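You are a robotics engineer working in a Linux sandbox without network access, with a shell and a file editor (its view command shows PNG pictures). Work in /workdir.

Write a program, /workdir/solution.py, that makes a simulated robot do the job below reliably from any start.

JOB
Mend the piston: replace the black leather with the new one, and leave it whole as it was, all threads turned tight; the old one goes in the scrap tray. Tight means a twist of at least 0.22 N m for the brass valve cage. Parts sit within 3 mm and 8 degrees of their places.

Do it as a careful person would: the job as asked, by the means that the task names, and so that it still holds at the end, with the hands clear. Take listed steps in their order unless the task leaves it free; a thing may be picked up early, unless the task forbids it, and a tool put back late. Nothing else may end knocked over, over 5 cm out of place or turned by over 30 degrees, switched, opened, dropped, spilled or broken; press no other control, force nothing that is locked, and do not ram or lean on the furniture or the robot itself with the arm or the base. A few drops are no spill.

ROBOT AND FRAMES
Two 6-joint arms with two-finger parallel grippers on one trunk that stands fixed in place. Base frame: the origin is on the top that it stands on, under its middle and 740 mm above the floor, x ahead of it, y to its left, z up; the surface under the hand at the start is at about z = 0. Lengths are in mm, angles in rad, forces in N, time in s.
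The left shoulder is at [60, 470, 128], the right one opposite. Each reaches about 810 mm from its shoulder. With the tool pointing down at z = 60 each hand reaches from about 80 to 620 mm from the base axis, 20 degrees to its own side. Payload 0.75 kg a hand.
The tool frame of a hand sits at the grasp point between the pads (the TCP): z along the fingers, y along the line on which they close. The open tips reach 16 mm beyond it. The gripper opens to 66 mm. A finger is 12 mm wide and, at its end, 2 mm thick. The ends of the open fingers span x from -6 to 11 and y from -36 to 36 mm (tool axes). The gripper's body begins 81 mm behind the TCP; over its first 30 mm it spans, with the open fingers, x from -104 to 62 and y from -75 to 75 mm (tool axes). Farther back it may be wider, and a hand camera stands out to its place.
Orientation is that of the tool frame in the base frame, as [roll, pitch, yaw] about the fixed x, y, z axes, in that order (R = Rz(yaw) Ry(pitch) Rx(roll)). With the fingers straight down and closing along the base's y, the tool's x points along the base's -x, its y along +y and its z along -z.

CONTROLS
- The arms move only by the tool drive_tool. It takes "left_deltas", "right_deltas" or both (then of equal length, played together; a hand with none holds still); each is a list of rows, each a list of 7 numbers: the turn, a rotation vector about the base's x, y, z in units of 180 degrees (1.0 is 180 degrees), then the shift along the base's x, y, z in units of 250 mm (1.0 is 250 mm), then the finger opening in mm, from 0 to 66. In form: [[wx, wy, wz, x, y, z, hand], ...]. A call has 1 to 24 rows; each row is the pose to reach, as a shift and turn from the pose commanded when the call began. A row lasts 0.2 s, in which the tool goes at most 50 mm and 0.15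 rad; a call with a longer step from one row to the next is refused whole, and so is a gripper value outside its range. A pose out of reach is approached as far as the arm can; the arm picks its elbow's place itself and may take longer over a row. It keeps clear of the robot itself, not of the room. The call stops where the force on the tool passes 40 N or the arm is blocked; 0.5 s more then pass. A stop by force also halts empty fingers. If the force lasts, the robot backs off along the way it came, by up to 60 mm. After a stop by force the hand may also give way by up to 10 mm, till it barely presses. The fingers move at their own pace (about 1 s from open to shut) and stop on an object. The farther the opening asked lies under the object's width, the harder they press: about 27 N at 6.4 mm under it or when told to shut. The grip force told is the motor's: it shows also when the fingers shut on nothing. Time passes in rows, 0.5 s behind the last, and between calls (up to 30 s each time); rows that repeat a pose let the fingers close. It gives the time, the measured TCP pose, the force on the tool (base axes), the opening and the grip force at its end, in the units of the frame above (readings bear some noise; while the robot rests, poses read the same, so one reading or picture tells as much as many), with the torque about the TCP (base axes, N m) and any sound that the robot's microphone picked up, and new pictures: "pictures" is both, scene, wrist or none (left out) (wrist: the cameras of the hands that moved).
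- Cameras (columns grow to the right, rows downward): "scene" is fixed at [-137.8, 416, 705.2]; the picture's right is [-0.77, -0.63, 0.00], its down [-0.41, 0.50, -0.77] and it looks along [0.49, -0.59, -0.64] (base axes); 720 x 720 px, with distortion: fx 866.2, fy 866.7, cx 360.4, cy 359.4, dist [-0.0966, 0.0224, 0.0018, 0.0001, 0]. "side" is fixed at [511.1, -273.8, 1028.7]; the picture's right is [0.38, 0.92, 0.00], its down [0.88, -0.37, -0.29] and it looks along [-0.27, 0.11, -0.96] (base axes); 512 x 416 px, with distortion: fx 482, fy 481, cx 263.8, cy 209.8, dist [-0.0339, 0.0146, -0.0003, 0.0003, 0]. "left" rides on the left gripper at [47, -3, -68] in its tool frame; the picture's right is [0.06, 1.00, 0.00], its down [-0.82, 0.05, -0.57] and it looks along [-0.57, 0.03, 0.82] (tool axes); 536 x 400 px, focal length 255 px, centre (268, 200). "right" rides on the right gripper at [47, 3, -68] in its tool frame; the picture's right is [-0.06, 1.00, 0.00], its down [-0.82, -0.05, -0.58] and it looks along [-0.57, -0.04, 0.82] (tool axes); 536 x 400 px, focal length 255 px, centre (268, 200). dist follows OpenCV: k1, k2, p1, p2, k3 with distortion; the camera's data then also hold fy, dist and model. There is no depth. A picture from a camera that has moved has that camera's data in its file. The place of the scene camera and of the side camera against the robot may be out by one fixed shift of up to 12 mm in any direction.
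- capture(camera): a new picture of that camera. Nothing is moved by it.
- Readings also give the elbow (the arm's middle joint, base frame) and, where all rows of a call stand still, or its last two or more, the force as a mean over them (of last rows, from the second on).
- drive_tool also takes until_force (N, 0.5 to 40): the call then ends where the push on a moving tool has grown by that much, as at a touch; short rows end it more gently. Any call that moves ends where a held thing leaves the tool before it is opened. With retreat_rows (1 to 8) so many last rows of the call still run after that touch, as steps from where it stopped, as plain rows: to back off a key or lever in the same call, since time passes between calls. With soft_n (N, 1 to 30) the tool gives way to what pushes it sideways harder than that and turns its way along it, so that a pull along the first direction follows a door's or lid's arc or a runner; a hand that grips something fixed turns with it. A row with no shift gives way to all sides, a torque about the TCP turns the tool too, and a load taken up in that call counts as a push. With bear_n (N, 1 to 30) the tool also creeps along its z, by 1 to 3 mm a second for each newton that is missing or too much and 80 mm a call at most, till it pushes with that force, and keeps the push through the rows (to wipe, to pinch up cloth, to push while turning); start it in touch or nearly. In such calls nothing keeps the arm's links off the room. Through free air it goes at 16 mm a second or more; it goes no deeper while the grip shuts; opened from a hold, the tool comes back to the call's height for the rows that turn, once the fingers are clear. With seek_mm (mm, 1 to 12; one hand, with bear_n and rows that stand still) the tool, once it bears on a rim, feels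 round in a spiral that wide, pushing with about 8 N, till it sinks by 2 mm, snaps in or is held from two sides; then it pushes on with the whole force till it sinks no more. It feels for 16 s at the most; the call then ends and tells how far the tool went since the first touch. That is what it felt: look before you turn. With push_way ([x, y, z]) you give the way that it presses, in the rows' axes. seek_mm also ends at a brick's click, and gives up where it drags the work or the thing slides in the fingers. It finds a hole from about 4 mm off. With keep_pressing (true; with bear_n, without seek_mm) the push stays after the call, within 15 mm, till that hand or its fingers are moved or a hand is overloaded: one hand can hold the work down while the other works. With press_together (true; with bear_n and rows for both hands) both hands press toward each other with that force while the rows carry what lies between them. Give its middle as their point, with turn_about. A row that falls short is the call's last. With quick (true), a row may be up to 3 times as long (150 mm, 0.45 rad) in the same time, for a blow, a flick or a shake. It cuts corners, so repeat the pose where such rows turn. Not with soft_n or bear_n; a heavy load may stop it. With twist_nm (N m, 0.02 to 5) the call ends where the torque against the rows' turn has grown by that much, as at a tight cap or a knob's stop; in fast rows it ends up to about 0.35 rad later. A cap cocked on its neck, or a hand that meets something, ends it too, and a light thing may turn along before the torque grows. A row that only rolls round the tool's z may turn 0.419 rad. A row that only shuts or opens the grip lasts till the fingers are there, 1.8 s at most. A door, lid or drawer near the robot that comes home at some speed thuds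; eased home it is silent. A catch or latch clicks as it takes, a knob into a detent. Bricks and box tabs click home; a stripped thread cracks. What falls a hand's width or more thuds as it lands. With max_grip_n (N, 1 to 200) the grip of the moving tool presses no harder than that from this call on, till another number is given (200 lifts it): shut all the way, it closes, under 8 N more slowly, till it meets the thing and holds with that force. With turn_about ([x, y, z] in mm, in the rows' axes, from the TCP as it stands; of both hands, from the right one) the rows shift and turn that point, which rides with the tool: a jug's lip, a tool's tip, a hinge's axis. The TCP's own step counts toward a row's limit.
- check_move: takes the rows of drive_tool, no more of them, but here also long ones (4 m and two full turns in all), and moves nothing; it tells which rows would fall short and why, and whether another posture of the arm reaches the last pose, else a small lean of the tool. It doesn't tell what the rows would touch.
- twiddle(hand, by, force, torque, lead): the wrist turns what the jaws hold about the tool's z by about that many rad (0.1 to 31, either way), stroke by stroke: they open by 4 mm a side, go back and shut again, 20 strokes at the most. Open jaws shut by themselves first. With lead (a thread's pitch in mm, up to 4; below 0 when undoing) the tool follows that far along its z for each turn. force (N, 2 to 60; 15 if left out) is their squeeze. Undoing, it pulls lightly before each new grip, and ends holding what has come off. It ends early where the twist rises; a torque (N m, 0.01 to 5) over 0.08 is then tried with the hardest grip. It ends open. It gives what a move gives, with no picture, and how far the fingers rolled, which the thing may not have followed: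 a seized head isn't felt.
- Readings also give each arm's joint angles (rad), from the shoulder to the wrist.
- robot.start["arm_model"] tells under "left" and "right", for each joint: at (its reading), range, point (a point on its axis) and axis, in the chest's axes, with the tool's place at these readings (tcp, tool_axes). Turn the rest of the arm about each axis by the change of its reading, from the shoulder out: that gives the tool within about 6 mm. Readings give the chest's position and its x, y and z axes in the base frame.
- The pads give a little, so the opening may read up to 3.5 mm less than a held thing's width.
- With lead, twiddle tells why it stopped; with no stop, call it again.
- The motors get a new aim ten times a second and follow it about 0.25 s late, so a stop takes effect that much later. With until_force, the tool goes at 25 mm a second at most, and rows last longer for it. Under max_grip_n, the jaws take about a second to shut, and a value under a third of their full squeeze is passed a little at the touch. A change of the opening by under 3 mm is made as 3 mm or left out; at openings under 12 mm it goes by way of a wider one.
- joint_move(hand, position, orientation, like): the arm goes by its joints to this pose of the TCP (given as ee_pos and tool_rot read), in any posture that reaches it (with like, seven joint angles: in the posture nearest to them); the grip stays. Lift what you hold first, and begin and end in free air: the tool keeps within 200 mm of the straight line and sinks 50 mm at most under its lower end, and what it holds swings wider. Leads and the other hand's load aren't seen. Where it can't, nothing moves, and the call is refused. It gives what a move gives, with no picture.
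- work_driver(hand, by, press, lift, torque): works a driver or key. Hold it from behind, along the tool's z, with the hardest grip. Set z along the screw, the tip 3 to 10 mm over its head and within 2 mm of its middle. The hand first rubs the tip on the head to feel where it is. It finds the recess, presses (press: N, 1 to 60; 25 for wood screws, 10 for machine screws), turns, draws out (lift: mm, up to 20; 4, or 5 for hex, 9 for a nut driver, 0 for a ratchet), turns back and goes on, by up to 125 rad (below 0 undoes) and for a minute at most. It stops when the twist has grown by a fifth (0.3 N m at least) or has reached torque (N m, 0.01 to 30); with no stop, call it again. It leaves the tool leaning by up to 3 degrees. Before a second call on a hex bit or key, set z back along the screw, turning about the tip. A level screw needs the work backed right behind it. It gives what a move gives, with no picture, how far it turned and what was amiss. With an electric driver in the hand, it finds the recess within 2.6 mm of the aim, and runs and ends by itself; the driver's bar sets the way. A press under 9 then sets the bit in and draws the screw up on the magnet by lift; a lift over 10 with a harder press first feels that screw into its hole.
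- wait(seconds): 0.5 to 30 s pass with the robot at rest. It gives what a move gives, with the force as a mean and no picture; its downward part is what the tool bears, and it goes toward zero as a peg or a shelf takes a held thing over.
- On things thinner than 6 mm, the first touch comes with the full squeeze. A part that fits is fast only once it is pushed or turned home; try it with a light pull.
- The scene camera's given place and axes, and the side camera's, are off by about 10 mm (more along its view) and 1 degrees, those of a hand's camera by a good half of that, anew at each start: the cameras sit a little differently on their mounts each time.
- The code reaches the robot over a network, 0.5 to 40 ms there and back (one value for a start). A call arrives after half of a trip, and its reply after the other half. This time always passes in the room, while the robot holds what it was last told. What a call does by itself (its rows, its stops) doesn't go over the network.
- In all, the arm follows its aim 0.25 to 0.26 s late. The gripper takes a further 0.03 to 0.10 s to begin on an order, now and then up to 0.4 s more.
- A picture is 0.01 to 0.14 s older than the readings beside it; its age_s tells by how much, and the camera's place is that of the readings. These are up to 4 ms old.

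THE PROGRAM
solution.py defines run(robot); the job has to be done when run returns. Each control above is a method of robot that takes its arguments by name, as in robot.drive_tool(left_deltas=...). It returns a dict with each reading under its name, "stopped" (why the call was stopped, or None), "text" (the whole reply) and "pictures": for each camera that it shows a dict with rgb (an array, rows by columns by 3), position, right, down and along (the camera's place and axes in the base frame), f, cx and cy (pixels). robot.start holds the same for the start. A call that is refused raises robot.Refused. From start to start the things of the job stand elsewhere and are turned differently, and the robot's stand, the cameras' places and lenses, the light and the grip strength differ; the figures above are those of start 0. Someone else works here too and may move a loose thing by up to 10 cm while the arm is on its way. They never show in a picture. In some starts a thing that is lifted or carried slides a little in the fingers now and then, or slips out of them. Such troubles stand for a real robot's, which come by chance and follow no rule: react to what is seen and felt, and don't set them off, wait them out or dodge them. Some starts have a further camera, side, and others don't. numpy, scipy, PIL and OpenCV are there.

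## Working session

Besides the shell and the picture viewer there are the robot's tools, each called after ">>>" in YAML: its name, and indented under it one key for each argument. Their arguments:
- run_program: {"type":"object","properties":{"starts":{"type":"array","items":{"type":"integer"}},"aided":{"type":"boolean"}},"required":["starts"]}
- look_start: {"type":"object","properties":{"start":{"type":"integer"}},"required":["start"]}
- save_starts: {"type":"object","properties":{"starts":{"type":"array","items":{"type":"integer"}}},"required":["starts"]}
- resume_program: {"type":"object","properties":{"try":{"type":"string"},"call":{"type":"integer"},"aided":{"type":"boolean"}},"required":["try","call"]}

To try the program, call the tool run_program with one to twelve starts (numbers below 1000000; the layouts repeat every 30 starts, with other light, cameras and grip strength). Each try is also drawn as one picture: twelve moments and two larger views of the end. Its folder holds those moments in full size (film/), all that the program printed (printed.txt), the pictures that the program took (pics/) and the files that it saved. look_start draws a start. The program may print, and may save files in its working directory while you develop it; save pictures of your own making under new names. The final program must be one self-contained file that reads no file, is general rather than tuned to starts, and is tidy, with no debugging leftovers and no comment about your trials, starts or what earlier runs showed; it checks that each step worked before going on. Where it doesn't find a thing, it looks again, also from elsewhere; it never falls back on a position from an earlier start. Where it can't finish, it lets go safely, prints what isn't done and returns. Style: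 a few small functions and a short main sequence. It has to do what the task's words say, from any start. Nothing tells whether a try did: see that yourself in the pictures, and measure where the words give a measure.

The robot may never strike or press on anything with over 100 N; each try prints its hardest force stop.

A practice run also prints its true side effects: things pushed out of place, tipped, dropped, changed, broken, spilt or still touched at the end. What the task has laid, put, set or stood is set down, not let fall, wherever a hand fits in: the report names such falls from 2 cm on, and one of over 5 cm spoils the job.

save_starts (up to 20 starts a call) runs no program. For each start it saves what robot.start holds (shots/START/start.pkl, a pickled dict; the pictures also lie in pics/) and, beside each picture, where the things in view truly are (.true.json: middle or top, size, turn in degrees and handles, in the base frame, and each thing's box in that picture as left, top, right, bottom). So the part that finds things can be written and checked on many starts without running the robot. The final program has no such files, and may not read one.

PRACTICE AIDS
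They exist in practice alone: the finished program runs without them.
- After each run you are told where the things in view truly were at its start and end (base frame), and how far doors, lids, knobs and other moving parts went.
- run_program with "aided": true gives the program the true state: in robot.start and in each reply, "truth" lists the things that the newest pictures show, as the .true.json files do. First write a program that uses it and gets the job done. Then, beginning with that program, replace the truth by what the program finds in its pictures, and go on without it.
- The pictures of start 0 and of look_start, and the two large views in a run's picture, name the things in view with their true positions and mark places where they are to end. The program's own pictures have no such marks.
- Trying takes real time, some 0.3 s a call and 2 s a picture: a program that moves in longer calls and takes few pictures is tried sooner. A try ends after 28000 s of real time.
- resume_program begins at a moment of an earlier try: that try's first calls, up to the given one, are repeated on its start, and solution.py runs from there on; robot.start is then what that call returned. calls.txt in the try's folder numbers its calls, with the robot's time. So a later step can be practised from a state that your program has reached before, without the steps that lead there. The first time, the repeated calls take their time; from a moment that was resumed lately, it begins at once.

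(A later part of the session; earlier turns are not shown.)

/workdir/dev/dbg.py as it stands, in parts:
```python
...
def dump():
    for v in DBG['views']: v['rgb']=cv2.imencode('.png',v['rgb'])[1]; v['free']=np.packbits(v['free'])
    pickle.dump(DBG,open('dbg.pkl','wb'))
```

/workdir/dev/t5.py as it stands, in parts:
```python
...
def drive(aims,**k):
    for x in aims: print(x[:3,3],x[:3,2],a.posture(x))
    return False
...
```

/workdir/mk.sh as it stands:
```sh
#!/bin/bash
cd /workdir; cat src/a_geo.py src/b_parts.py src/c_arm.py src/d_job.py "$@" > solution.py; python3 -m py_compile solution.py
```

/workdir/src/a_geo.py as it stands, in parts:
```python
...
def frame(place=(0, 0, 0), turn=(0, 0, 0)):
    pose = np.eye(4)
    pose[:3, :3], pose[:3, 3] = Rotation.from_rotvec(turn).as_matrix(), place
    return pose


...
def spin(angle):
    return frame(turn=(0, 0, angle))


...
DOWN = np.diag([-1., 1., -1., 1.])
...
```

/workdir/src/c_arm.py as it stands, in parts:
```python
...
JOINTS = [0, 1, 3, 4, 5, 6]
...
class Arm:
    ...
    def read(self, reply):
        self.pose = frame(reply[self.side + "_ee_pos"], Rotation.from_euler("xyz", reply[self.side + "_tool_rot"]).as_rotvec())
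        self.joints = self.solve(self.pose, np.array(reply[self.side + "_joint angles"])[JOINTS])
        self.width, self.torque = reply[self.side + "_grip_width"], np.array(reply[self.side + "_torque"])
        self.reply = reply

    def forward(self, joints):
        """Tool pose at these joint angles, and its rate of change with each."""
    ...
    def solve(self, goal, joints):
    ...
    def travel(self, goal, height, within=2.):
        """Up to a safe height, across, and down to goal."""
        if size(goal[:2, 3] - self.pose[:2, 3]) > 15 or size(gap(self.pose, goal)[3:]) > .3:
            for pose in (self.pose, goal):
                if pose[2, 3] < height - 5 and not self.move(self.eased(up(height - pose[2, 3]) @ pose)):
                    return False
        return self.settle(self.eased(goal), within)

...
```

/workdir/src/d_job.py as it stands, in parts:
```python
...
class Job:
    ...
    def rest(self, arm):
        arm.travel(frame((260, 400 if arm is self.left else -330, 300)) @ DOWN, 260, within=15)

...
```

>>> resume_program:
  try: "011_start0"
  call: 250
  aided: true

```text
start 0: the program ran to its end; ended at 451 s after 21 calls; force stops 0; side effects: none; picture: runs/014_start0/film.png
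truly, at the start (base frame, mm): piston body middle [295.0, -120.0, 61.0], turned -90.0 degrees; new leather middle [154.0, -170.0, 9.0], turned 58.0 degrees; brass spacer ring middle [295.0, -120.0, 55.0], turned -90.0 degrees; new leather middle [295.0, -120.0, 77.0], turned -90.0 degrees; brass poppet middle [295.0, -120.0, 109.0], turned -90.0 degrees; brass valve cage middle [295.0, -120.0, 116.0], turned -90.0 degrees; black leather middle [295.0, -120.0, 47.0], turned -90.0 degrees; scrap tray top [352.0, 121.0, 4.0], turned -7.0 degrees; scrap tray middle [352.0, 121.0, 15.0], turned -97.0 degrees; piston leaflet middle [536.0, -428.0, 133.0], turned -95.0 degrees
truly, at the end (base frame, mm): piston body middle [295.0, -120.0, 61.0], turned -90.0 degrees; new leather middle [147.0, -164.0, 9.0], turned 60.0 degrees; brass spacer ring middle [294.0, -120.0, 55.0], turned -90.0 degrees; new leather middle [317.0, -379.0, 9.0], turned -39.0 degrees; brass poppet middle [295.0, -121.0, 109.0], turned -89.0 degrees; brass valve cage middle [234.0, -227.0, 22.0], turned 73.0 degrees; black leather middle [295.0, -120.0, 47.0], turned -90.0 degrees; scrap tray top [352.0, 121.0, 4.0], turned -7.0 degrees; scrap tray middle [352.0, 121.0, 15.0], turned -97.0 degrees; piston leaflet middle [536.0, -428.0, 133.0], turned -95.0 degrees
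436.9 [318.2, -367.0, 159.7] [('brass valve ', [339.0, -271.0, 45.0], 0)] []
437.6 [315.9, -354.9, 158.4] [('brass valve ', [339.0, -271.0, 45.0], 0)] []
438.4 [315.7, -342.2, 158.6] [('brass valve ', [339.0, -271.0, 45.0], 0)] []
439.1 [313.1, -328.7, 158.2] [('brass valve ', [339.0, -271.0, 45.0], 0)] []
439.8 [313.5, -315.8, 158.4] [('brass valve ', [250.0, -234.0, 50.0], 34)] []
440.5 [312.1, -303.0, 158.2] [('brass valve ', [235.0, -225.0, 24.0], 89)] []
441.2 [312.4, -290.1, 158.4] [('brass valve ', [234.0, -227.0, 22.0], 92)] []
441.9 [309.9, -277.1, 157.9] [('brass valve ', [234.0, -227.0, 22.0], 92)] []
442.6 [308.1, -264.3, 158.2] [('brass valve ', [234.0, -227.0, 22.0], 92)] []
443.4 [307.3, -251.7, 158.1] [('brass valve ', [234.0, -227.0, 22.0], 92)] []
444.1 [306.0, -238.2, 158.7] [('brass valve ', [234.0, -227.0, 22.0], 92)] []
444.8 [304.0, -224.9, 157.9] [('brass valve ', [234.0, -227.0, 22.0], 92)] []
445.5 [303.8, -212.7, 158.4] [('brass valve ', [234.0, -227.0, 22.0], 92)] []
446.2 [302.7, -200.0, 157.4] [('brass valve ', [234.0, -227.0, 22.0], 92)] []
446.9 [302.5, -187.6, 158.8] [('brass valve ', [234.0, -227.0, 22.0], 92)] []
447.6 [300.3, -175.1, 157.1] [('brass valve ', [234.0, -227.0, 22.0], 92)] []
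448.4 [299.1, -163.3, 157.3] [('brass valve ', [234.0, -227.0, 22.0], 92)] []
449.1 [297.7, -148.7, 156.1] [('brass valve ', [234.0, -227.0, 22.0], 92)] []
449.8 [298.0, -135.8, 156.3] [('brass valve ', [234.0, -227.0, 22.0], 92)] []
450.5 [296.0, -122.1, 156.3] [('brass valve ', [234.0, -227.0, 22.0], 92)] []
```

```bash
cd /workdir; cat runs/014_start0/printed.txt | cut -c1-200
```

```text
436.9 [318.2, -367.0, 159.7] [('brass valve ', [339.0, -271.0, 45.0], 0)] []
437.6 [315.9, -354.9, 158.4] [('brass valve ', [339.0, -271.0, 45.0], 0)] []
438.4 [315.7, -342.2, 158.6] [('brass valve ', [339.0, -271.0, 45.0], 0)] []
439.1 [313.1, -328.7, 158.2] [('brass valve ', [339.0, -271.0, 45.0], 0)] []
439.8 [313.5, -315.8, 158.4] [('brass valve ', [250.0, -234.0, 50.0], 34)] []
440.5 [312.1, -303.0, 158.2] [('brass valve ', [235.0, -225.0, 24.0], 89)] []
441.2 [312.4, -290.1, 158.4] [('brass valve ', [234.0, -227.0, 22.0], 92)] []
441.9 [309.9, -277.1, 157.9] [('brass valve ', [234.0, -227.0, 22.0], 92)] []
442.6 [308.1, -264.3, 158.2] [('brass valve ', [234.0, -227.0, 22.0], 92)] []
443.4 [307.3, -251.7, 158.1] [('brass valve ', [234.0, -227.0, 22.0], 92)] []
444.1 [306.0, -238.2, 158.7] [('brass valve ', [234.0, -227.0, 22.0], 92)] []
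444.8 [304.0, -224.9, 157.9] [('brass valve ', [234.0, -227.0, 22.0], 92)] []
445.5 [303.8, -212.7, 158.4] [('brass valve ', [234.0, -227.0, 22.0], 92)] []
446.2 [302.7, -200.0, 157.4] [('brass valve ', [234.0, -227.0, 22.0], 92)] []
446.9 [302.5, -187.6, 158.8] [('brass valve ', [234.0, -227.0, 22.0], 92)] []
447.6 [300.3, -175.1, 157.1] [('brass valve ', [234.0, -227.0, 22.0], 92)] []
448.4 [299.1, -163.3, 157.3] [('brass valve ', [234.0, -227.0, 22.0], 92)] []
449.1 [297.7, -148.7, 156.1] [('brass valve ', [234.0, -227.0, 22.0], 92)] []
449.8 [298.0, -135.8, 156.3] [('brass valve ', [234.0, -227.0, 22.0], 92)] []
450.5 [296.0, -122.1, 156.3] [('brass valve ', [234.0, -227.0, 22.0], 92)] []
```

```bash
cd /workdir; cat > dev/x3.py <<'E'
def run(robot):
    import pickle
    np.set_printoptions(precision=1,suppress=True,linewidth=200)
    a=Arm(robot,'right'); Job(robot).rest(Arm(robot,'left')); a.read(robot.wait(seconds=.5)); log=[]
    for place,h in [((280,-130,240),.4),((170,-250,200),1.5)]:
        a.travel(frame(place)@spin(h)@DOWN,260,3)
        q=a.solve(a.aim,a.joints)
        def go(dq,rows=1,tag=''):
            nonlocal q
            a.drive([a.forward(q+dq*k/rows)[0] for k in range(1,rows+1)]); q=q+dq
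            log.append((tag,q.copy(),a.joints.copy(),np.array(a.reply['right_joint angles'])[JOINTS],a.reply['right_contact_force']))
        one=np.array([1,1,-1,1,1,1])*1e-3
        go(40*one,4,'pre')
        for s in (-1,1):
            for i in range(12): go(s*4*one,1,'stair%d'%s)
        for rows in (1,3):
            for s in (-1,1):
                go(s*one*np.array([9,30,22,10,12,10]),rows,'rev%d_%d'%(rows,s)); go(0*one,1,'hold'); go(s*4*one,1,'on'); go(s*4*one,1,'on')
        for s in (1,-1,-1,1):
            for i in range(2): go(np.array([0,0,0,0,0,s*.785]),6,'roll')
    pickle.dump(log,open('log.pkl','wb'))
E
./mk.sh dev/x3.py
```

```text
(no output)
```

>>> run_program:
  starts: [0,5,9]

```text
start 0: the program crashed; ended at 1 s after 1 calls; force stops 0; side effects: none; picture: runs/015_start0/film.png
truly, at the start (base frame, mm): piston body middle [295.0, -120.0, 61.0], turned -90.0 degrees; new leather middle [154.0, -170.0, 9.0], turned 58.0 degrees; brass spacer ring middle [295.0, -120.0, 55.0], turned -90.0 degrees; new leather middle [295.0, -120.0, 77.0], turned -90.0 degrees; brass poppet middle [295.0, -120.0, 109.0], turned -90.0 degrees; brass valve cage middle [295.0, -120.0, 116.0], turned -90.0 degrees; black leather middle [295.0, -120.0, 47.0], turned -90.0 degrees; scrap tray top [352.0, 121.0, 4.0], turned -7.0 degrees; scrap tray middle [352.0, 121.0, 15.0], turned -97.0 degrees; piston leaflet middle [536.0, -428.0, 133.0], turned -95.0 degrees
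truly, at the end (base frame, mm): piston body middle [295.0, -120.0, 61.0], turned -90.0 degrees; new leather middle [154.0, -170.0, 9.0], turned 58.0 degrees; brass spacer ring middle [295.0, -120.0, 55.0], turned -90.0 degrees; new leather middle [295.0, -120.0, 77.0], turned -90.0 degrees; brass poppet middle [295.0, -120.0, 109.0], turned -90.0 degrees; brass valve cage middle [295.0, -120.0, 116.0], turned -90.0 degrees; black leather middle [295.0, -120.0, 47.0], turned -90.0 degrees; scrap tray top [352.0, 121.0, 4.0], turned -7.0 degrees; scrap tray middle [352.0, 121.0, 15.0], turned -97.0 degrees; piston leaflet middle [536.0, -428.0, 133.0], turned -95.0 degrees
Traceback (most recent call last):
  File "solution.py", line 809, in run
    a=Arm(robot,'right'); Job(robot).rest(Arm(robot,'left')); a.read(robot.wait(seconds=.5)); log=[]
                          ~~~~~~~~~~~~~~~^^^^^^^^^^^^^^^^^^^
  File "solution.py", line 677, in rest
    arm.travel(frame((260, 400 if arm is self.left else -330, 300)) @ DOWN, 260, within=15)
    ~~~~~~~~~~^^^^^^^^^^^^^^^^^^^^^^^^^^^^^^^^^^^^^^^^^^^^^^^^^^^^^^^^^^^^^^^^^^^^^^^^^^^^^
  File "solution.py", line 405, in travel
    return self.settle(self.eased(goal), within)
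                       ~~~~~~~~~~^^^^^^
  File "solution.py", line 350, in eased
    raise Trouble("a place is out of reach")
<run_path>.Trouble: a place is out of reach

start 5: the program crashed; ended at 2 s after 1 calls; force stops 0; side effects: none; picture: runs/015_start5/film.png
truly, at the start (base frame, mm): piston body middle [295.0, -120.0, 61.0], turned -90.0 degrees; new leather middle [179.0, -126.0, 9.0], turned 20.0 degrees; brass spacer ring middle [295.0, -120.0, 55.0], turned -90.0 degrees; new leather middle [295.0, -120.0, 77.0], turned -90.0 degrees; brass poppet middle [295.0, -120.0, 109.0], turned -90.0 degrees; brass valve cage middle [295.0, -120.0, 116.0], turned -90.0 degrees; black leather middle [295.0, -120.0, 47.0], turned -90.0 degrees; scrap tray top [284.0, 135.0, 4.0], turned 23.0 degrees; scrap tray middle [284.0, 135.0, 15.0], turned -67.0 degrees; piston leaflet middle [538.0, -455.0, 133.0], turned -87.0 degrees
truly, at the end (base frame, mm): piston body middle [295.0, -120.0, 61.0], turned -90.0 degrees; new leather middle [179.0, -126.0, 9.0], turned 20.0 degrees; brass spacer ring middle [295.0, -120.0, 55.0], turned -90.0 degrees; new leather middle [295.0, -120.0, 77.0], turned -90.0 degrees; brass poppet middle [295.0, -120.0, 109.0], turned -90.0 degrees; brass valve cage middle [295.0, -120.0, 116.0], turned -90.0 degrees; black leather middle [295.0, -120.0, 47.0], turned -90.0 degrees; scrap tray top [284.0, 135.0, 4.0], turned 23.0 degrees; scrap tray middle [284.0, 135.0, 15.0], turned -67.0 degrees; piston leaflet middle [538.0, -455.0, 133.0], turned -87.0 degrees
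Traceback (most recent call last):
  File "solution.py", line 809, in run
    a=Arm(robot,'right'); Job(robot).rest(Arm(robot,'left')); a.read(robot.wait(seconds=.5)); log=[]
                          ~~~~~~~~~~~~~~~^^^^^^^^^^^^^^^^^^^
  File "solution.py", line 677, in rest
    arm.travel(frame((260, 400 if arm is self.left else -330, 300)) @ DOWN, 260, within=15)
    ~~~~~~~~~~^^^^^^^^^^^^^^^^^^^^^^^^^^^^^^^^^^^^^^^^^^^^^^^^^^^^^^^^^^^^^^^^^^^^^^^^^^^^^
  File "solution.py", line 405, in travel
    return self.settle(self.eased(goal), within)
                       ~~~~~~~~~~^^^^^^
  File "solution.py", line 350, in eased
    raise Trouble("a place is out of reach")
<run_path>.Trouble: a place is out of reach

start 9: the program crashed; ended at 0 s after 0 calls; force stops 0; side effects: none; picture: runs/015_start9/film.png
truly, at the start (base frame, mm): piston body middle [295.0, -170.0, 61.0], turned -90.0 degrees; new leather middle [212.0, -264.0, 9.0], turned -126.0 degrees; brass spacer ring middle [295.0, -170.0, 55.0], turned -90.0 degrees; new leather middle [295.0, -170.0, 77.0], turned -90.0 degrees; brass poppet middle [295.0, -170.0, 109.0], turned -90.0 degrees; brass valve cage middle [295.0, -170.0, 116.0], turned -90.0 degrees; black leather middle [295.0, -170.0, 47.0], turned -90.0 degrees; scrap tray top [362.0, 33.0, 4.0], turned 16.0 degrees; piston leaflet middle [474.0, -529.0, 133.0], turned -104.0 degrees
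truly, at the end (base frame, mm): piston body middle [295.0, -170.0, 61.0], turned -90.0 degrees; new leather middle [212.0, -264.0, 9.0], turned -126.0 degrees; brass spacer ring middle [295.0, -170.0, 55.0], turned -90.0 degrees; new leather middle [295.0, -170.0, 77.0], turned -90.0 degrees; brass poppet middle [295.0, -170.0, 109.0], turned -90.0 degrees; brass valve cage middle [295.0, -170.0, 116.0], turned -90.0 degrees; black leather middle [295.0, -170.0, 47.0], turned -90.0 degrees; scrap tray top [362.0, 33.0, 4.0], turned 16.0 degrees; piston leaflet middle [474.0, -529.0, 133.0], turned -104.0 degrees
Traceback (most recent call last):
  File "solution.py", line 809, in run
    a=Arm(robot,'right'); Job(robot).rest(Arm(robot,'left')); a.read(robot.wait(seconds=.5)); log=[]
                          ~~~~~~~~~~~~~~~^^^^^^^^^^^^^^^^^^^
  File "solution.py", line 677, in rest
    arm.travel(frame((260, 400 if arm is self.left else -330, 300)) @ DOWN, 260, within=15)
    ~~~~~~~~~~^^^^^^^^^^^^^^^^^^^^^^^^^^^^^^^^^^^^^^^^^^^^^^^^^^^^^^^^^^^^^^^^^^^^^^^^^^^^^
  File "solution.py", line 405, in travel
    return self.settle(self.eased(goal), within)
                       ~~~~~~~~~~^^^^^^
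  File "solution.py", line 350, in eased
    raise Trouble("a place is out of reach")
<run_path>.Trouble: a place is out of reach
```

```bash
cd /workdir; sed -i "s/a=Arm(robot,'right'); Job(robot).rest(Arm(robot,'left')); a.read(robot.wait(seconds=.5)); log=\[\]/job=Job(robot); a=job.right; job.rest(job.left); log=[]/" dev/x3.py; ./mk.sh dev/x3.py
```

```text
(no output)
```

>>> run_program:
  starts: [0,5]

```text
start 0: the program ran to its end; ended at 103 s after 105 calls; force stops 0; side effects: none; picture: runs/016_start0/film.png
truly, at the start (base frame, mm): piston body middle [295.0, -120.0, 61.0], turned -90.0 degrees; new leather middle [154.0, -170.0, 9.0], turned 58.0 degrees; brass spacer ring middle [295.0, -120.0, 55.0], turned -90.0 degrees; new leather middle [295.0, -120.0, 77.0], turned -90.0 degrees; brass poppet middle [295.0, -120.0, 109.0], turned -90.0 degrees; brass valve cage middle [295.0, -120.0, 116.0], turned -90.0 degrees; black leather middle [295.0, -120.0, 47.0], turned -90.0 degrees; scrap tray top [352.0, 121.0, 4.0], turned -7.0 degrees; scrap tray middle [352.0, 121.0, 15.0], turned -97.0 degrees; piston leaflet middle [536.0, -428.0, 133.0], turned -95.0 degrees
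truly, at the end (base frame, mm): piston body middle [295.0, -120.0, 61.0], turned -90.0 degrees; new leather middle [154.0, -170.0, 9.0], turned 58.0 degrees; brass spacer ring middle [295.0, -120.0, 55.0], turned -90.0 degrees; new leather middle [295.0, -120.0, 77.0], turned -90.0 degrees; brass poppet middle [295.0, -120.0, 109.0], turned -90.0 degrees; brass valve cage middle [295.0, -120.0, 116.0], turned -90.0 degrees; black leather middle [295.0, -120.0, 47.0], turned -90.0 degrees; scrap tray top [352.0, 121.0, 4.0], turned -7.0 degrees; scrap tray middle [352.0, 121.0, 15.0], turned -97.0 degrees; piston leaflet middle [536.0, -428.0, 133.0], turned -95.0 degrees

start 5: the program ran to its end; ended at 103 s after 105 calls; force stops 0; side effects: none; picture: runs/016_start5/film.png
truly, at the start (base frame, mm): piston body middle [295.0, -120.0, 61.0], turned -90.0 degrees; new leather middle [179.0, -126.0, 9.0], turned 20.0 degrees; brass spacer ring middle [295.0, -120.0, 55.0], turned -90.0 degrees; new leather middle [295.0, -120.0, 77.0], turned -90.0 degrees; brass poppet middle [295.0, -120.0, 109.0], turned -90.0 degrees; brass valve cage middle [295.0, -120.0, 116.0], turned -90.0 degrees; black leather middle [295.0, -120.0, 47.0], turned -90.0 degrees; scrap tray top [284.0, 135.0, 4.0], turned 23.0 degrees; scrap tray middle [284.0, 135.0, 15.0], turned -67.0 degrees; piston leaflet middle [538.0, -455.0, 133.0], turned -87.0 degrees
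truly, at the end (base frame, mm): piston body middle [295.0, -120.0, 61.0], turned -90.0 degrees; new leather middle [179.0, -126.0, 9.0], turned 20.0 degrees; brass spacer ring middle [295.0, -120.0, 55.0], turned -90.0 degrees; new leather middle [295.0, -120.0, 77.0], turned -90.0 degrees; brass poppet middle [295.0, -120.0, 109.0], turned -90.0 degrees; brass valve cage middle [295.0, -120.0, 116.0], turned -90.0 degrees; black leather middle [295.0, -120.0, 47.0], turned -90.0 degrees; scrap tray top [284.0, 135.0, 4.0], turned 23.0 degrees; scrap tray middle [284.0, 135.0, 15.0], turned -67.0 degrees
```

```bash
cd /workdir; cat > dev/t6.py <<'E'
import pickle,numpy as np,glob,sys
np.set_printoptions(precision=1,suppress=True,linewidth=200)
for f in sorted(glob.glob('runs/016*/log.pkl'))[:int(sys.argv[1])]:
    L=pickle.load(open(f,'rb')); print(f)
    p=None
    for tag,q,j,raw,F in L[:int(sys.argv[2])]:
        print('%-8s'%tag,'lead',(q-j)*1e3,'dq',(j-p)*1e3 if p is not None else '',F); p=j
E
python3 dev/t6.py 1 98
```

```text
runs/016_start0/log.pkl
pre      lead [  2.9   8.1 -17.7   2.9   9.9   1.4] dq  [-5.9, -8.9, -6.5]
stair-1  lead [ -0.6   1.1 -11.9  -3.    6.1  -2.3] dq [-0.5  3.1 -1.8  2.  -0.2 -0.3] [0.1, 0.8, 1.1]
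stair-1  lead [-4.  -3.1 -7.7  1.4  3.4 -6.6] dq [-0.6  0.2 -0.2 -8.4 -1.4  0.3] [2.0, 4.0, 2.4]
stair-1  lead [-3.4 -7.  -3.8 -2.5 -0.7 -6. ] dq [-4.6 -0.1  0.1 -0.1  0.2 -4.6] [2.0, 4.6, 2.1]
stair-1  lead [ -4.8 -10.9  -3.1   1.9   4.7  -6.2] dq [-2.6 -0.2  3.3 -8.4 -9.4 -3.8] [6.9, 9.7, 5.0]
stair-1  lead [ -2.8 -14.8   0.2  -2.    1.2  -4.2] dq [-6.  -0.1  0.7 -0.1 -0.5 -6. ] [3.2, 6.7, 1.4]
stair-1  lead [ -1.5 -18.5   1.5  -4.4   3.2  -2.6] dq [-5.3 -0.3  2.7 -1.6 -6.1 -5.6] [8.0, 13.8, 6.0]
stair-1  lead [ -5.  -15.9  -0.4   1.2   1.6  -5.1] dq [-0.5 -6.6  5.9 -9.6 -2.4 -1.5] [9.5, 13.3, 5.8]
stair-1  lead [ -0.7 -18.8   3.5  -2.7  -3.5  -2.7] dq [-8.3 -1.1  0.1 -0.1  1.1 -6.3] [7.8, 13.5, 4.8]
stair-1  lead [ -2.3 -19.3   3.4  -4.1  -1.4  -4.1] dq [-2.3 -3.5  4.  -2.6 -6.  -2.7] [5.6, 8.2, 1.5]
stair-1  lead [ -3.9 -17.5   2.9  -1.   -1.9  -4. ] dq [-2.4 -5.8  4.5 -7.  -3.6 -4.1] [8.1, 12.4, 5.2]
stair-1  lead [ -1.4 -17.3  -0.4  -5.3   2.2  -4.5] dq [-6.5 -4.1  7.3  0.2 -8.1 -3.5] [8.9, 13.3, 6.2]
stair-1  lead [ -5.9 -20.6   3.3  -0.7  -2.   -7.1] dq [ 0.4 -0.7  0.3 -8.6  0.2 -1.3] [8.5, 12.2, 5.4]
stair1   lead [ -0.6 -14.   -2.5   3.3   1.3  -1.9] dq [-1.2 -2.6  1.8  0.   0.8 -1.2] [6.1, 8.0, 2.6]
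stair1   lead [ 0.3 -9.7 -6.2  7.3  4.7 -1. ] dq [ 3.1 -0.3 -0.2 -0.   0.6  3.1] [4.2, 5.0, 0.4]
stair1   lead [  4.   -5.2 -11.3   1.6   7.4   2.9] dq [ 0.3 -0.5  1.1  9.8  1.3  0.1] [0.5, 0.7, -2.7]
stair1   lead [  0.7  -0.4 -15.8   5.6  11.1  -1.4] dq [ 7.3 -0.8  0.5  0.   0.3  8.3] [1.5, 2.2, 0.3]
stair1   lead [  0.9   2.6 -18.5   3.9  10.2  -1.8] dq [ 3.8  1.  -1.3  5.7  4.9  4.4] [-3.5, -4.1, -4.7]
stair1   lead [  4.5   6.4 -19.5   3.7  10.8   0.4] dq [ 0.3  0.2 -3.   4.2  3.4  1.8] [-5.6, -9.0, -7.2]
stair1   lead [  2.6   7.7 -17.3   5.    5.9  -0. ] dq [ 5.9  2.7 -6.2  2.7  9.   4.4] [-5.4, -10.0, -6.7]
stair1   lead [ -1.3  10.6 -21.2   8.4  10.2  -3.9] dq [ 7.9  1.1 -0.1  0.7 -0.3  7.9] [-5.7, -11.3, -6.5]
stair1   lead [  2.    9.1 -19.9   1.4  11.2  -1.9] dq [ 0.7  5.5 -5.3 11.   3.   2. ] [-6.6, -10.9, -7.5]
stair1   lead [  3.2   8.4 -19.    2.1   8.8   0.7] dq [ 2.8  4.7 -4.9  3.3  6.4  1.4] [-5.4, -11.8, -7.5]
stair1   lead [  0.2  10.3 -21.9   5.5  11.9  -4.3] dq [ 7.   2.1 -1.2  0.6  0.9  9. ] [-6.1, -11.5, -6.6]
stair1   lead [  1.1   8.1 -18.3   5.2   9.   -4.1] dq [ 3.1  6.2 -7.6  4.3  6.9  3.8] [-5.7, -11.5, -6.7]
rev1_-1  lead [ -4.1 -17.5   0.2  -1.7   0.  -10.9] dq [-3.8 -4.4  3.5 -3.1 -3.  -3.2] [7.6, 12.6, 6.2]
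hold     lead [ -3.9 -16.9  -0.6  -1.7   0.2 -10.6] dq [-0.3 -0.6  0.9 -0.  -0.2 -0.3] [8.4, 13.5, 6.7]
on       lead [ -2.2 -19.2   3.1  -4.8  -1.1  -7.8] dq [-5.7 -1.7  0.2 -0.9 -2.7 -6.8] [8.4, 13.0, 6.3]
on       lead [ -3.7 -22.5   7.1  -0.1  -5.9  -7.3] dq [-2.4 -0.6 -0.  -8.7  0.8 -4.5] [5.3, 9.6, 2.7]
rev1_1   lead [  1.6   6.6 -14.8   4.4   4.8  -2.7] dq [ 3.7  0.9 -0.   5.5  1.3  5.4] [-5.9, -10.8, -7.5]
hold     lead [  0.9   6.3 -14.5   4.4   4.7  -3.4] dq [ 0.7  0.2 -0.3  0.   0.1  0.7] [-7.2, -10.7, -6.7]
on       lead [  0.8   4.4 -11.5   5.7   1.   -4. ] dq [ 4.1  6.  -7.   2.6  7.7  4.6] [-6.2, -11.0, -7.6]
on       lead [ -0.5   7.5 -15.    8.4   4.   -5.5] dq [ 5.3  0.9 -0.5  1.4  1.   5.5] [-5.4, -10.3, -5.7]
rev3_-1  lead [ -0.7 -17.5   0.2  -1.5  -0.4  -1.4] dq [ -8.9  -5.1   6.8  -0.1  -7.6 -14. ] [8.7, 13.6, 5.2]
hold     lead [ -0.6 -17.2  -0.3  -1.5  -0.3  -1.3] dq [-0.1 -0.3  0.4 -0.  -0.1 -0.1] [7.1, 13.9, 5.7]
on       lead [ -1.  -17.6   1.   -2.7   0.1   0.6] dq [-3.5 -3.6  2.7 -2.8 -4.4 -5.9] [7.7, 13.4, 5.6]
on       lead [ -0.3 -18.5   3.8  -4.8  -3.5   1.5] dq [-4.8 -3.1  1.2 -1.8 -0.3 -5. ] [8.7, 13.6, 7.0]
rev3_1   lead [  2.4   9.  -15.3   0.1   3.2   4.5] dq [ 6.4  2.5 -2.9  5.   5.3  7.1] [-6.2, -10.5, -6.1]
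hold     lead [  1.9   9.3 -15.2   0.7   3.7   5.1] dq [ 0.4 -0.2 -0.1 -0.6 -0.5 -0.7] [-5.7, -10.7, -6.9]
on       lead [  0.8  12.8 -19.3   4.6   8.4   4. ] dq [ 5.1  0.4  0.1  0.1 -0.7  5.1] [-3.3, -6.7, -1.1]
on       lead [  0.2  12.8 -22.    4.9  10.6  -0.1] dq [ 4.7  4.  -1.3  3.7  1.8  8.1] [-5.4, -10.5, -7.6]
roll     lead [ -5.1   3.1 -11.3  12.    1.2  -4. ] dq [  5.3   9.7 -10.7  -7.1   9.4 788.9] [-3.4, -8.3, -3.6]
roll     lead [ -5.3  -6.7   2.5  13.4 -17.7  -3.1] dq [  0.2   9.8 -13.8  -1.4  18.9 784.1] [-5.0, -9.1, -4.3]
roll     lead [-6.7 -6.7  3.3 13.1 -5.3 -8.6] dq [   1.4    0.1   -0.8    0.3  -12.4 -779.5] [-0.3, 0.8, 0.5]
roll     lead [-2.8 -5.4 -5.5  2.2  5.6 -4.4] dq [  -3.9   -1.3    8.7   10.9  -10.9 -789.2] [1.3, 3.2, 0.7]
roll     lead [ 2.5 -6.5 -4.7 -8.6  0.1 -7.8] dq [  -5.3    1.1   -0.7   10.8    5.5 -781.6] [1.0, 1.0, -0.5]
roll     lead [  6.4  -5.8  -0.4 -12.6 -11.6  -1.1] dq [  -3.9   -0.7   -4.3    4.1   11.6 -791.7] [-6.0, -9.9, -6.8]
roll     lead [ 5.3 -6.4 -0.4 -8.7 -0.3  9. ] dq [  1.1   0.6   0.   -3.9 -11.2 774.9] [0.5, 0.9, -0.8]
roll     lead [ 1.2 -5.9 -4.5  2.5  4.8  2.6] dq [  4.1  -0.6   4.1 -11.2  -5.1 791.4] [5.7, 9.3, 4.7]
pre      lead [  8.   10.  -14.   -8.3  -0.5   7.7] dq [ 123.  -519.9  737.6  -11.8 -193.5 -980.8] [-1.6, -6.4, -5.3]
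stair-1  lead [  3.6   4.3  -8.3 -11.5  -6.5   4.2] dq [ 0.4  1.7 -1.7 -0.7  1.9 -0.5] [-2.1, -2.6, -2.1]
stair-1  lead [  7.    1.8  -3.8 -15.9 -10.7   6.6] dq [-7.3 -1.4 -0.5  0.3  0.3 -6.4] [-1.8, -2.6, -2.3]
stair-1  lead [  5.6  -1.6   0.2 -17.3 -10.4   6.2] dq [-2.6 -0.6 -0.  -2.5 -4.4 -3.6] [1.6, 5.2, 0.7]
stair-1  lead [  4.3  -5.8   3.5 -11.3 -14.1   5. ] dq [ -2.7   0.2   0.7 -10.1  -0.2  -2.9] [2.8, 6.7, 1.8]
stair-1  lead [  4.6  -9.3   8.1 -13.2 -13.1   3.3] dq [-4.2 -0.5 -0.5 -2.1 -5.1 -2.3] [3.0, 9.0, 4.4]
stair-1  lead [  6.7  -6.    7.  -13.8 -10.8   5.3] dq [-6.1 -7.4  5.  -3.3 -6.3 -6. ] [3.8, 7.9, 3.8]
stair-1  lead [ 12.4  -9.    7.9 -18.2 -10.9  11.1] dq [-9.7 -0.9  3.1  0.4 -3.9 -9.8] [3.8, 8.6, 4.3]
stair-1  lead [  8.1  -7.1   6.7 -13.7 -10.1   6.2] dq [ 0.2 -5.9  5.2 -8.6 -4.9  1. ] [4.4, 8.3, 5.1]
stair-1  lead [ 10.3 -10.3  10.3 -17.5 -14.6   7.4] dq [-6.2 -0.8  0.4 -0.2  0.5 -5.2] [2.8, 5.5, 2.6]
stair-1  lead [  8.5  -8.2   8.4 -18.3 -10.   13.3] dq [ -2.2  -6.1   6.   -3.2  -8.6 -10. ] [3.8, 7.9, 4.0]
stair-1  lead [  7.1  -6.9   8.6 -13.4 -10.7  11. ] dq [-2.6 -5.3  3.7 -8.9 -3.2 -1.7] [3.5, 8.0, 4.2]
stair-1  lead [ 11.5  -6.1   6.  -17.6 -11.9  14.5] dq [-8.4 -4.8  6.7  0.3 -2.8 -7.5] [3.3, 7.6, 4.1]
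stair1   lead [ 16.   -2.    1.8 -13.6  -7.9  20. ] dq [-0.5 -0.2  0.1 -0.   0.  -1.5] [3.0, 3.3, 2.2]
stair1   lead [ 11.7   3.   -3.3 -10.8  -6.4  15.8] dq [ 8.3 -0.9  1.1  1.2  2.4  8.2] [0.3, -2.5, -2.6]
stair1   lead [10.8  4.7 -4.8 -8.  -5.3 16. ] dq [ 4.9  2.3 -2.6  1.2  2.9  3.8] [-0.5, -2.2, -2.6]
stair1   lead [  8.5   9.8 -10.1  -5.3  -1.5   4.8] dq [ 6.3 -1.2  1.3  1.3  0.2 15.2] [-2.4, -6.2, -4.6]
stair1   lead [ 9.2  8.3 -6.2 -4.9 -4.5  6.8] dq [ 3.2  5.5 -7.9  3.6  7.   1.9] [-2.9, -6.6, -5.5]
stair1   lead [ 8.1  9.4 -7.5 -4.  -3.6  6. ] dq [ 5.1  2.9 -2.7  3.2  3.1  4.8] [-3.0, -6.8, -4.8]
stair1   lead [10.2  6.8 -6.2 -6.9 -8.4  8.5] dq [ 1.9  6.5 -5.2  6.9  8.8  1.5] [-2.3, -6.7, -4.7]
stair1   lead [ 10.2   8.7  -8.5 -11.2  -5.   10.3] dq [ 4.   2.1 -1.7  8.3  0.5  2.2] [-2.7, -5.8, -5.7]
stair1   lead [ 10.3  10.  -10.6  -9.5  -2.9   9.5] dq [ 3.9  2.7 -1.9  2.3  2.   4.8] [-2.8, -8.0, -5.6]
stair1   lead [  9.9  10.5 -11.8  -6.8  -0.9  11.2] dq [ 4.4  3.4 -2.8  1.3  1.9  2.3] [-2.6, -5.8, -4.7]
stair1   lead [  5.8  11.2 -12.6  -3.4   1.3   7. ] dq [ 8.1  3.4 -3.2  0.6  1.8  8.1] [-3.4, -7.5, -4.7]
stair1   lead [ 6.2  4.7 -8.8 -4.9 -3.6  9.5] dq [ 3.6 10.4 -7.8  5.4  8.9  1.6] [-1.9, -6.3, -5.8]
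rev1_-1  lead [  4.6  -8.5   7.8 -10.  -10.6   6.8] dq [ -7.4 -16.8   5.4  -4.9  -5.   -7.4] [3.5, 8.2, 3.7]
hold     lead [ 6.3 -6.6  6.3 -9.7 -8.7  8.6] dq [-1.7 -1.9  1.5 -0.3 -1.8 -1.8] [3.3, 8.2, 3.7]
on       lead [  9.1 -10.3   9.6 -14.4 -12.9   9.4] dq [-6.8 -0.4  0.7  0.7  0.2 -4.8] [2.5, 8.6, 3.2]
on       lead [  7.8  -5.    8.  -16.1 -12.4  10.1] dq [-2.7 -9.2  5.6 -2.3 -4.5 -4.7] [3.6, 8.2, 4.5]
rev1_1   lead [  5.3   9.8 -11.2  -7.2  -2.8   7.5] dq [11.5 15.2 -2.7  1.2  2.4 12.6] [-2.5, -6.1, -4.4]
hold     lead [  5.6   9.9 -10.6  -9.8  -2.3   7.1] dq [-0.3 -0.1 -0.6  2.6 -0.5  0.4] [-3.9, -5.3, -4.6]
on       lead [ 10.   10.1 -11.6  -6.6  -1.2  11.4] dq [-0.4  3.7 -3.1  0.8  2.9 -0.3] [-3.4, -6.4, -6.1]
on       lead [  7.8  13.7 -14.6  -4.   -0.1  11.2] dq [ 6.2  0.4 -0.9  1.4  2.9  4.2] [-1.8, -6.3, -4.5]
rev3_-1  lead [  3.4  -9.1   6.7 -11.2 -14.6   3.6] dq [-4.6 -7.2  0.6 -2.9  2.5 -2.4] [2.5, 8.4, 3.2]
hold     lead [  3.6  -8.8   6.5 -11.2 -14.6   3.7] dq [-0.2 -0.3  0.3 -0.   0.  -0.2] [2.6, 6.8, 2.0]
on       lead [  3.   -6.7   9.  -10.9 -14.3   3.1] dq [-3.5 -6.1  1.5 -4.3 -4.3 -3.3] [2.4, 8.5, 3.6]
on       lead [  6.1  -5.1   6.2 -12.8  -8.    6.3] dq [ -7.1  -5.6   6.8  -2.1 -10.3  -7.2] [3.5, 7.8, 3.9]
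rev3_1   lead [ 14.1   9.4 -11.7 -11.3  -1.8  15.7] dq [ 1.  15.5 -4.2  8.5  5.8  0.6] [-3.4, -6.5, -5.4]
hold     lead [ 12.9   7.7  -9.9 -10.6  -3.7  14.3] dq [ 1.2  1.7 -1.7 -0.7  1.9  1.4] [-2.4, -7.2, -5.3]
on       lead [ 11.5  12.4 -14.1  -7.6   1.9  13.1] dq [ 5.4 -0.7  0.2  1.  -1.5  5.2] [-2.0, -6.6, -5.8]
on       lead [ 9.5  6.6 -9.9 -9.1 -4.  13.2] dq [ 6.   9.8 -8.3  5.5  9.9  4. ] [-3.2, -7.2, -6.1]
roll     lead [ 1.9  7.1 -9.1 -1.9 -3.8  4. ] dq [  7.6  -0.5  -0.8  -7.3  -0.3 794.2] [-1.8, -4.6, -3.0]
roll     lead [-4.3  7.3 -8.4  7.1 -3.7 -2.4] dq [  6.2  -0.2  -0.7  -8.9  -0.1 791.4] [-0.7, -0.9, -2.8]
roll     lead [ 1.1  6.9 -8.   1.5 -0.7 -6. ] dq [  -5.5    0.4   -0.3    5.6   -3.  -781.4] [-0.2, 0.2, -0.7]
roll     lead [  7.    8.3  -8.  -10.1  -6.3   2.7] dq [  -5.9   -1.4   -0.    11.6    5.6 -793.7] [-3.0, -4.4, -3.6]
roll     lead [  9.7   0.7  -1.9 -13.8 -16.3   6. ] dq [  -2.7    7.7   -6.1    3.7   10.  -788.4] [-3.4, -6.8, -5.2]
roll     lead [  6.8  -6.4   4.3  -8.7 -25.1   0.2] dq [   3.     7.1   -6.2   -5.1    8.8 -779.1] [-1.5, -2.7, -1.1]
roll     lead [ 11.1  -7.6   5.4 -12.5 -14.9  18.3] dq [ -4.4   1.2  -1.2   3.8 -10.2 766.8] [3.5, 5.4, 2.6]
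roll     lead [  9.6  -6.1   3.7 -13.5  -7.6  13.4] dq [  1.5  -1.5   1.7   1.   -7.3 789.9] [2.0, 4.9, 1.2]
```

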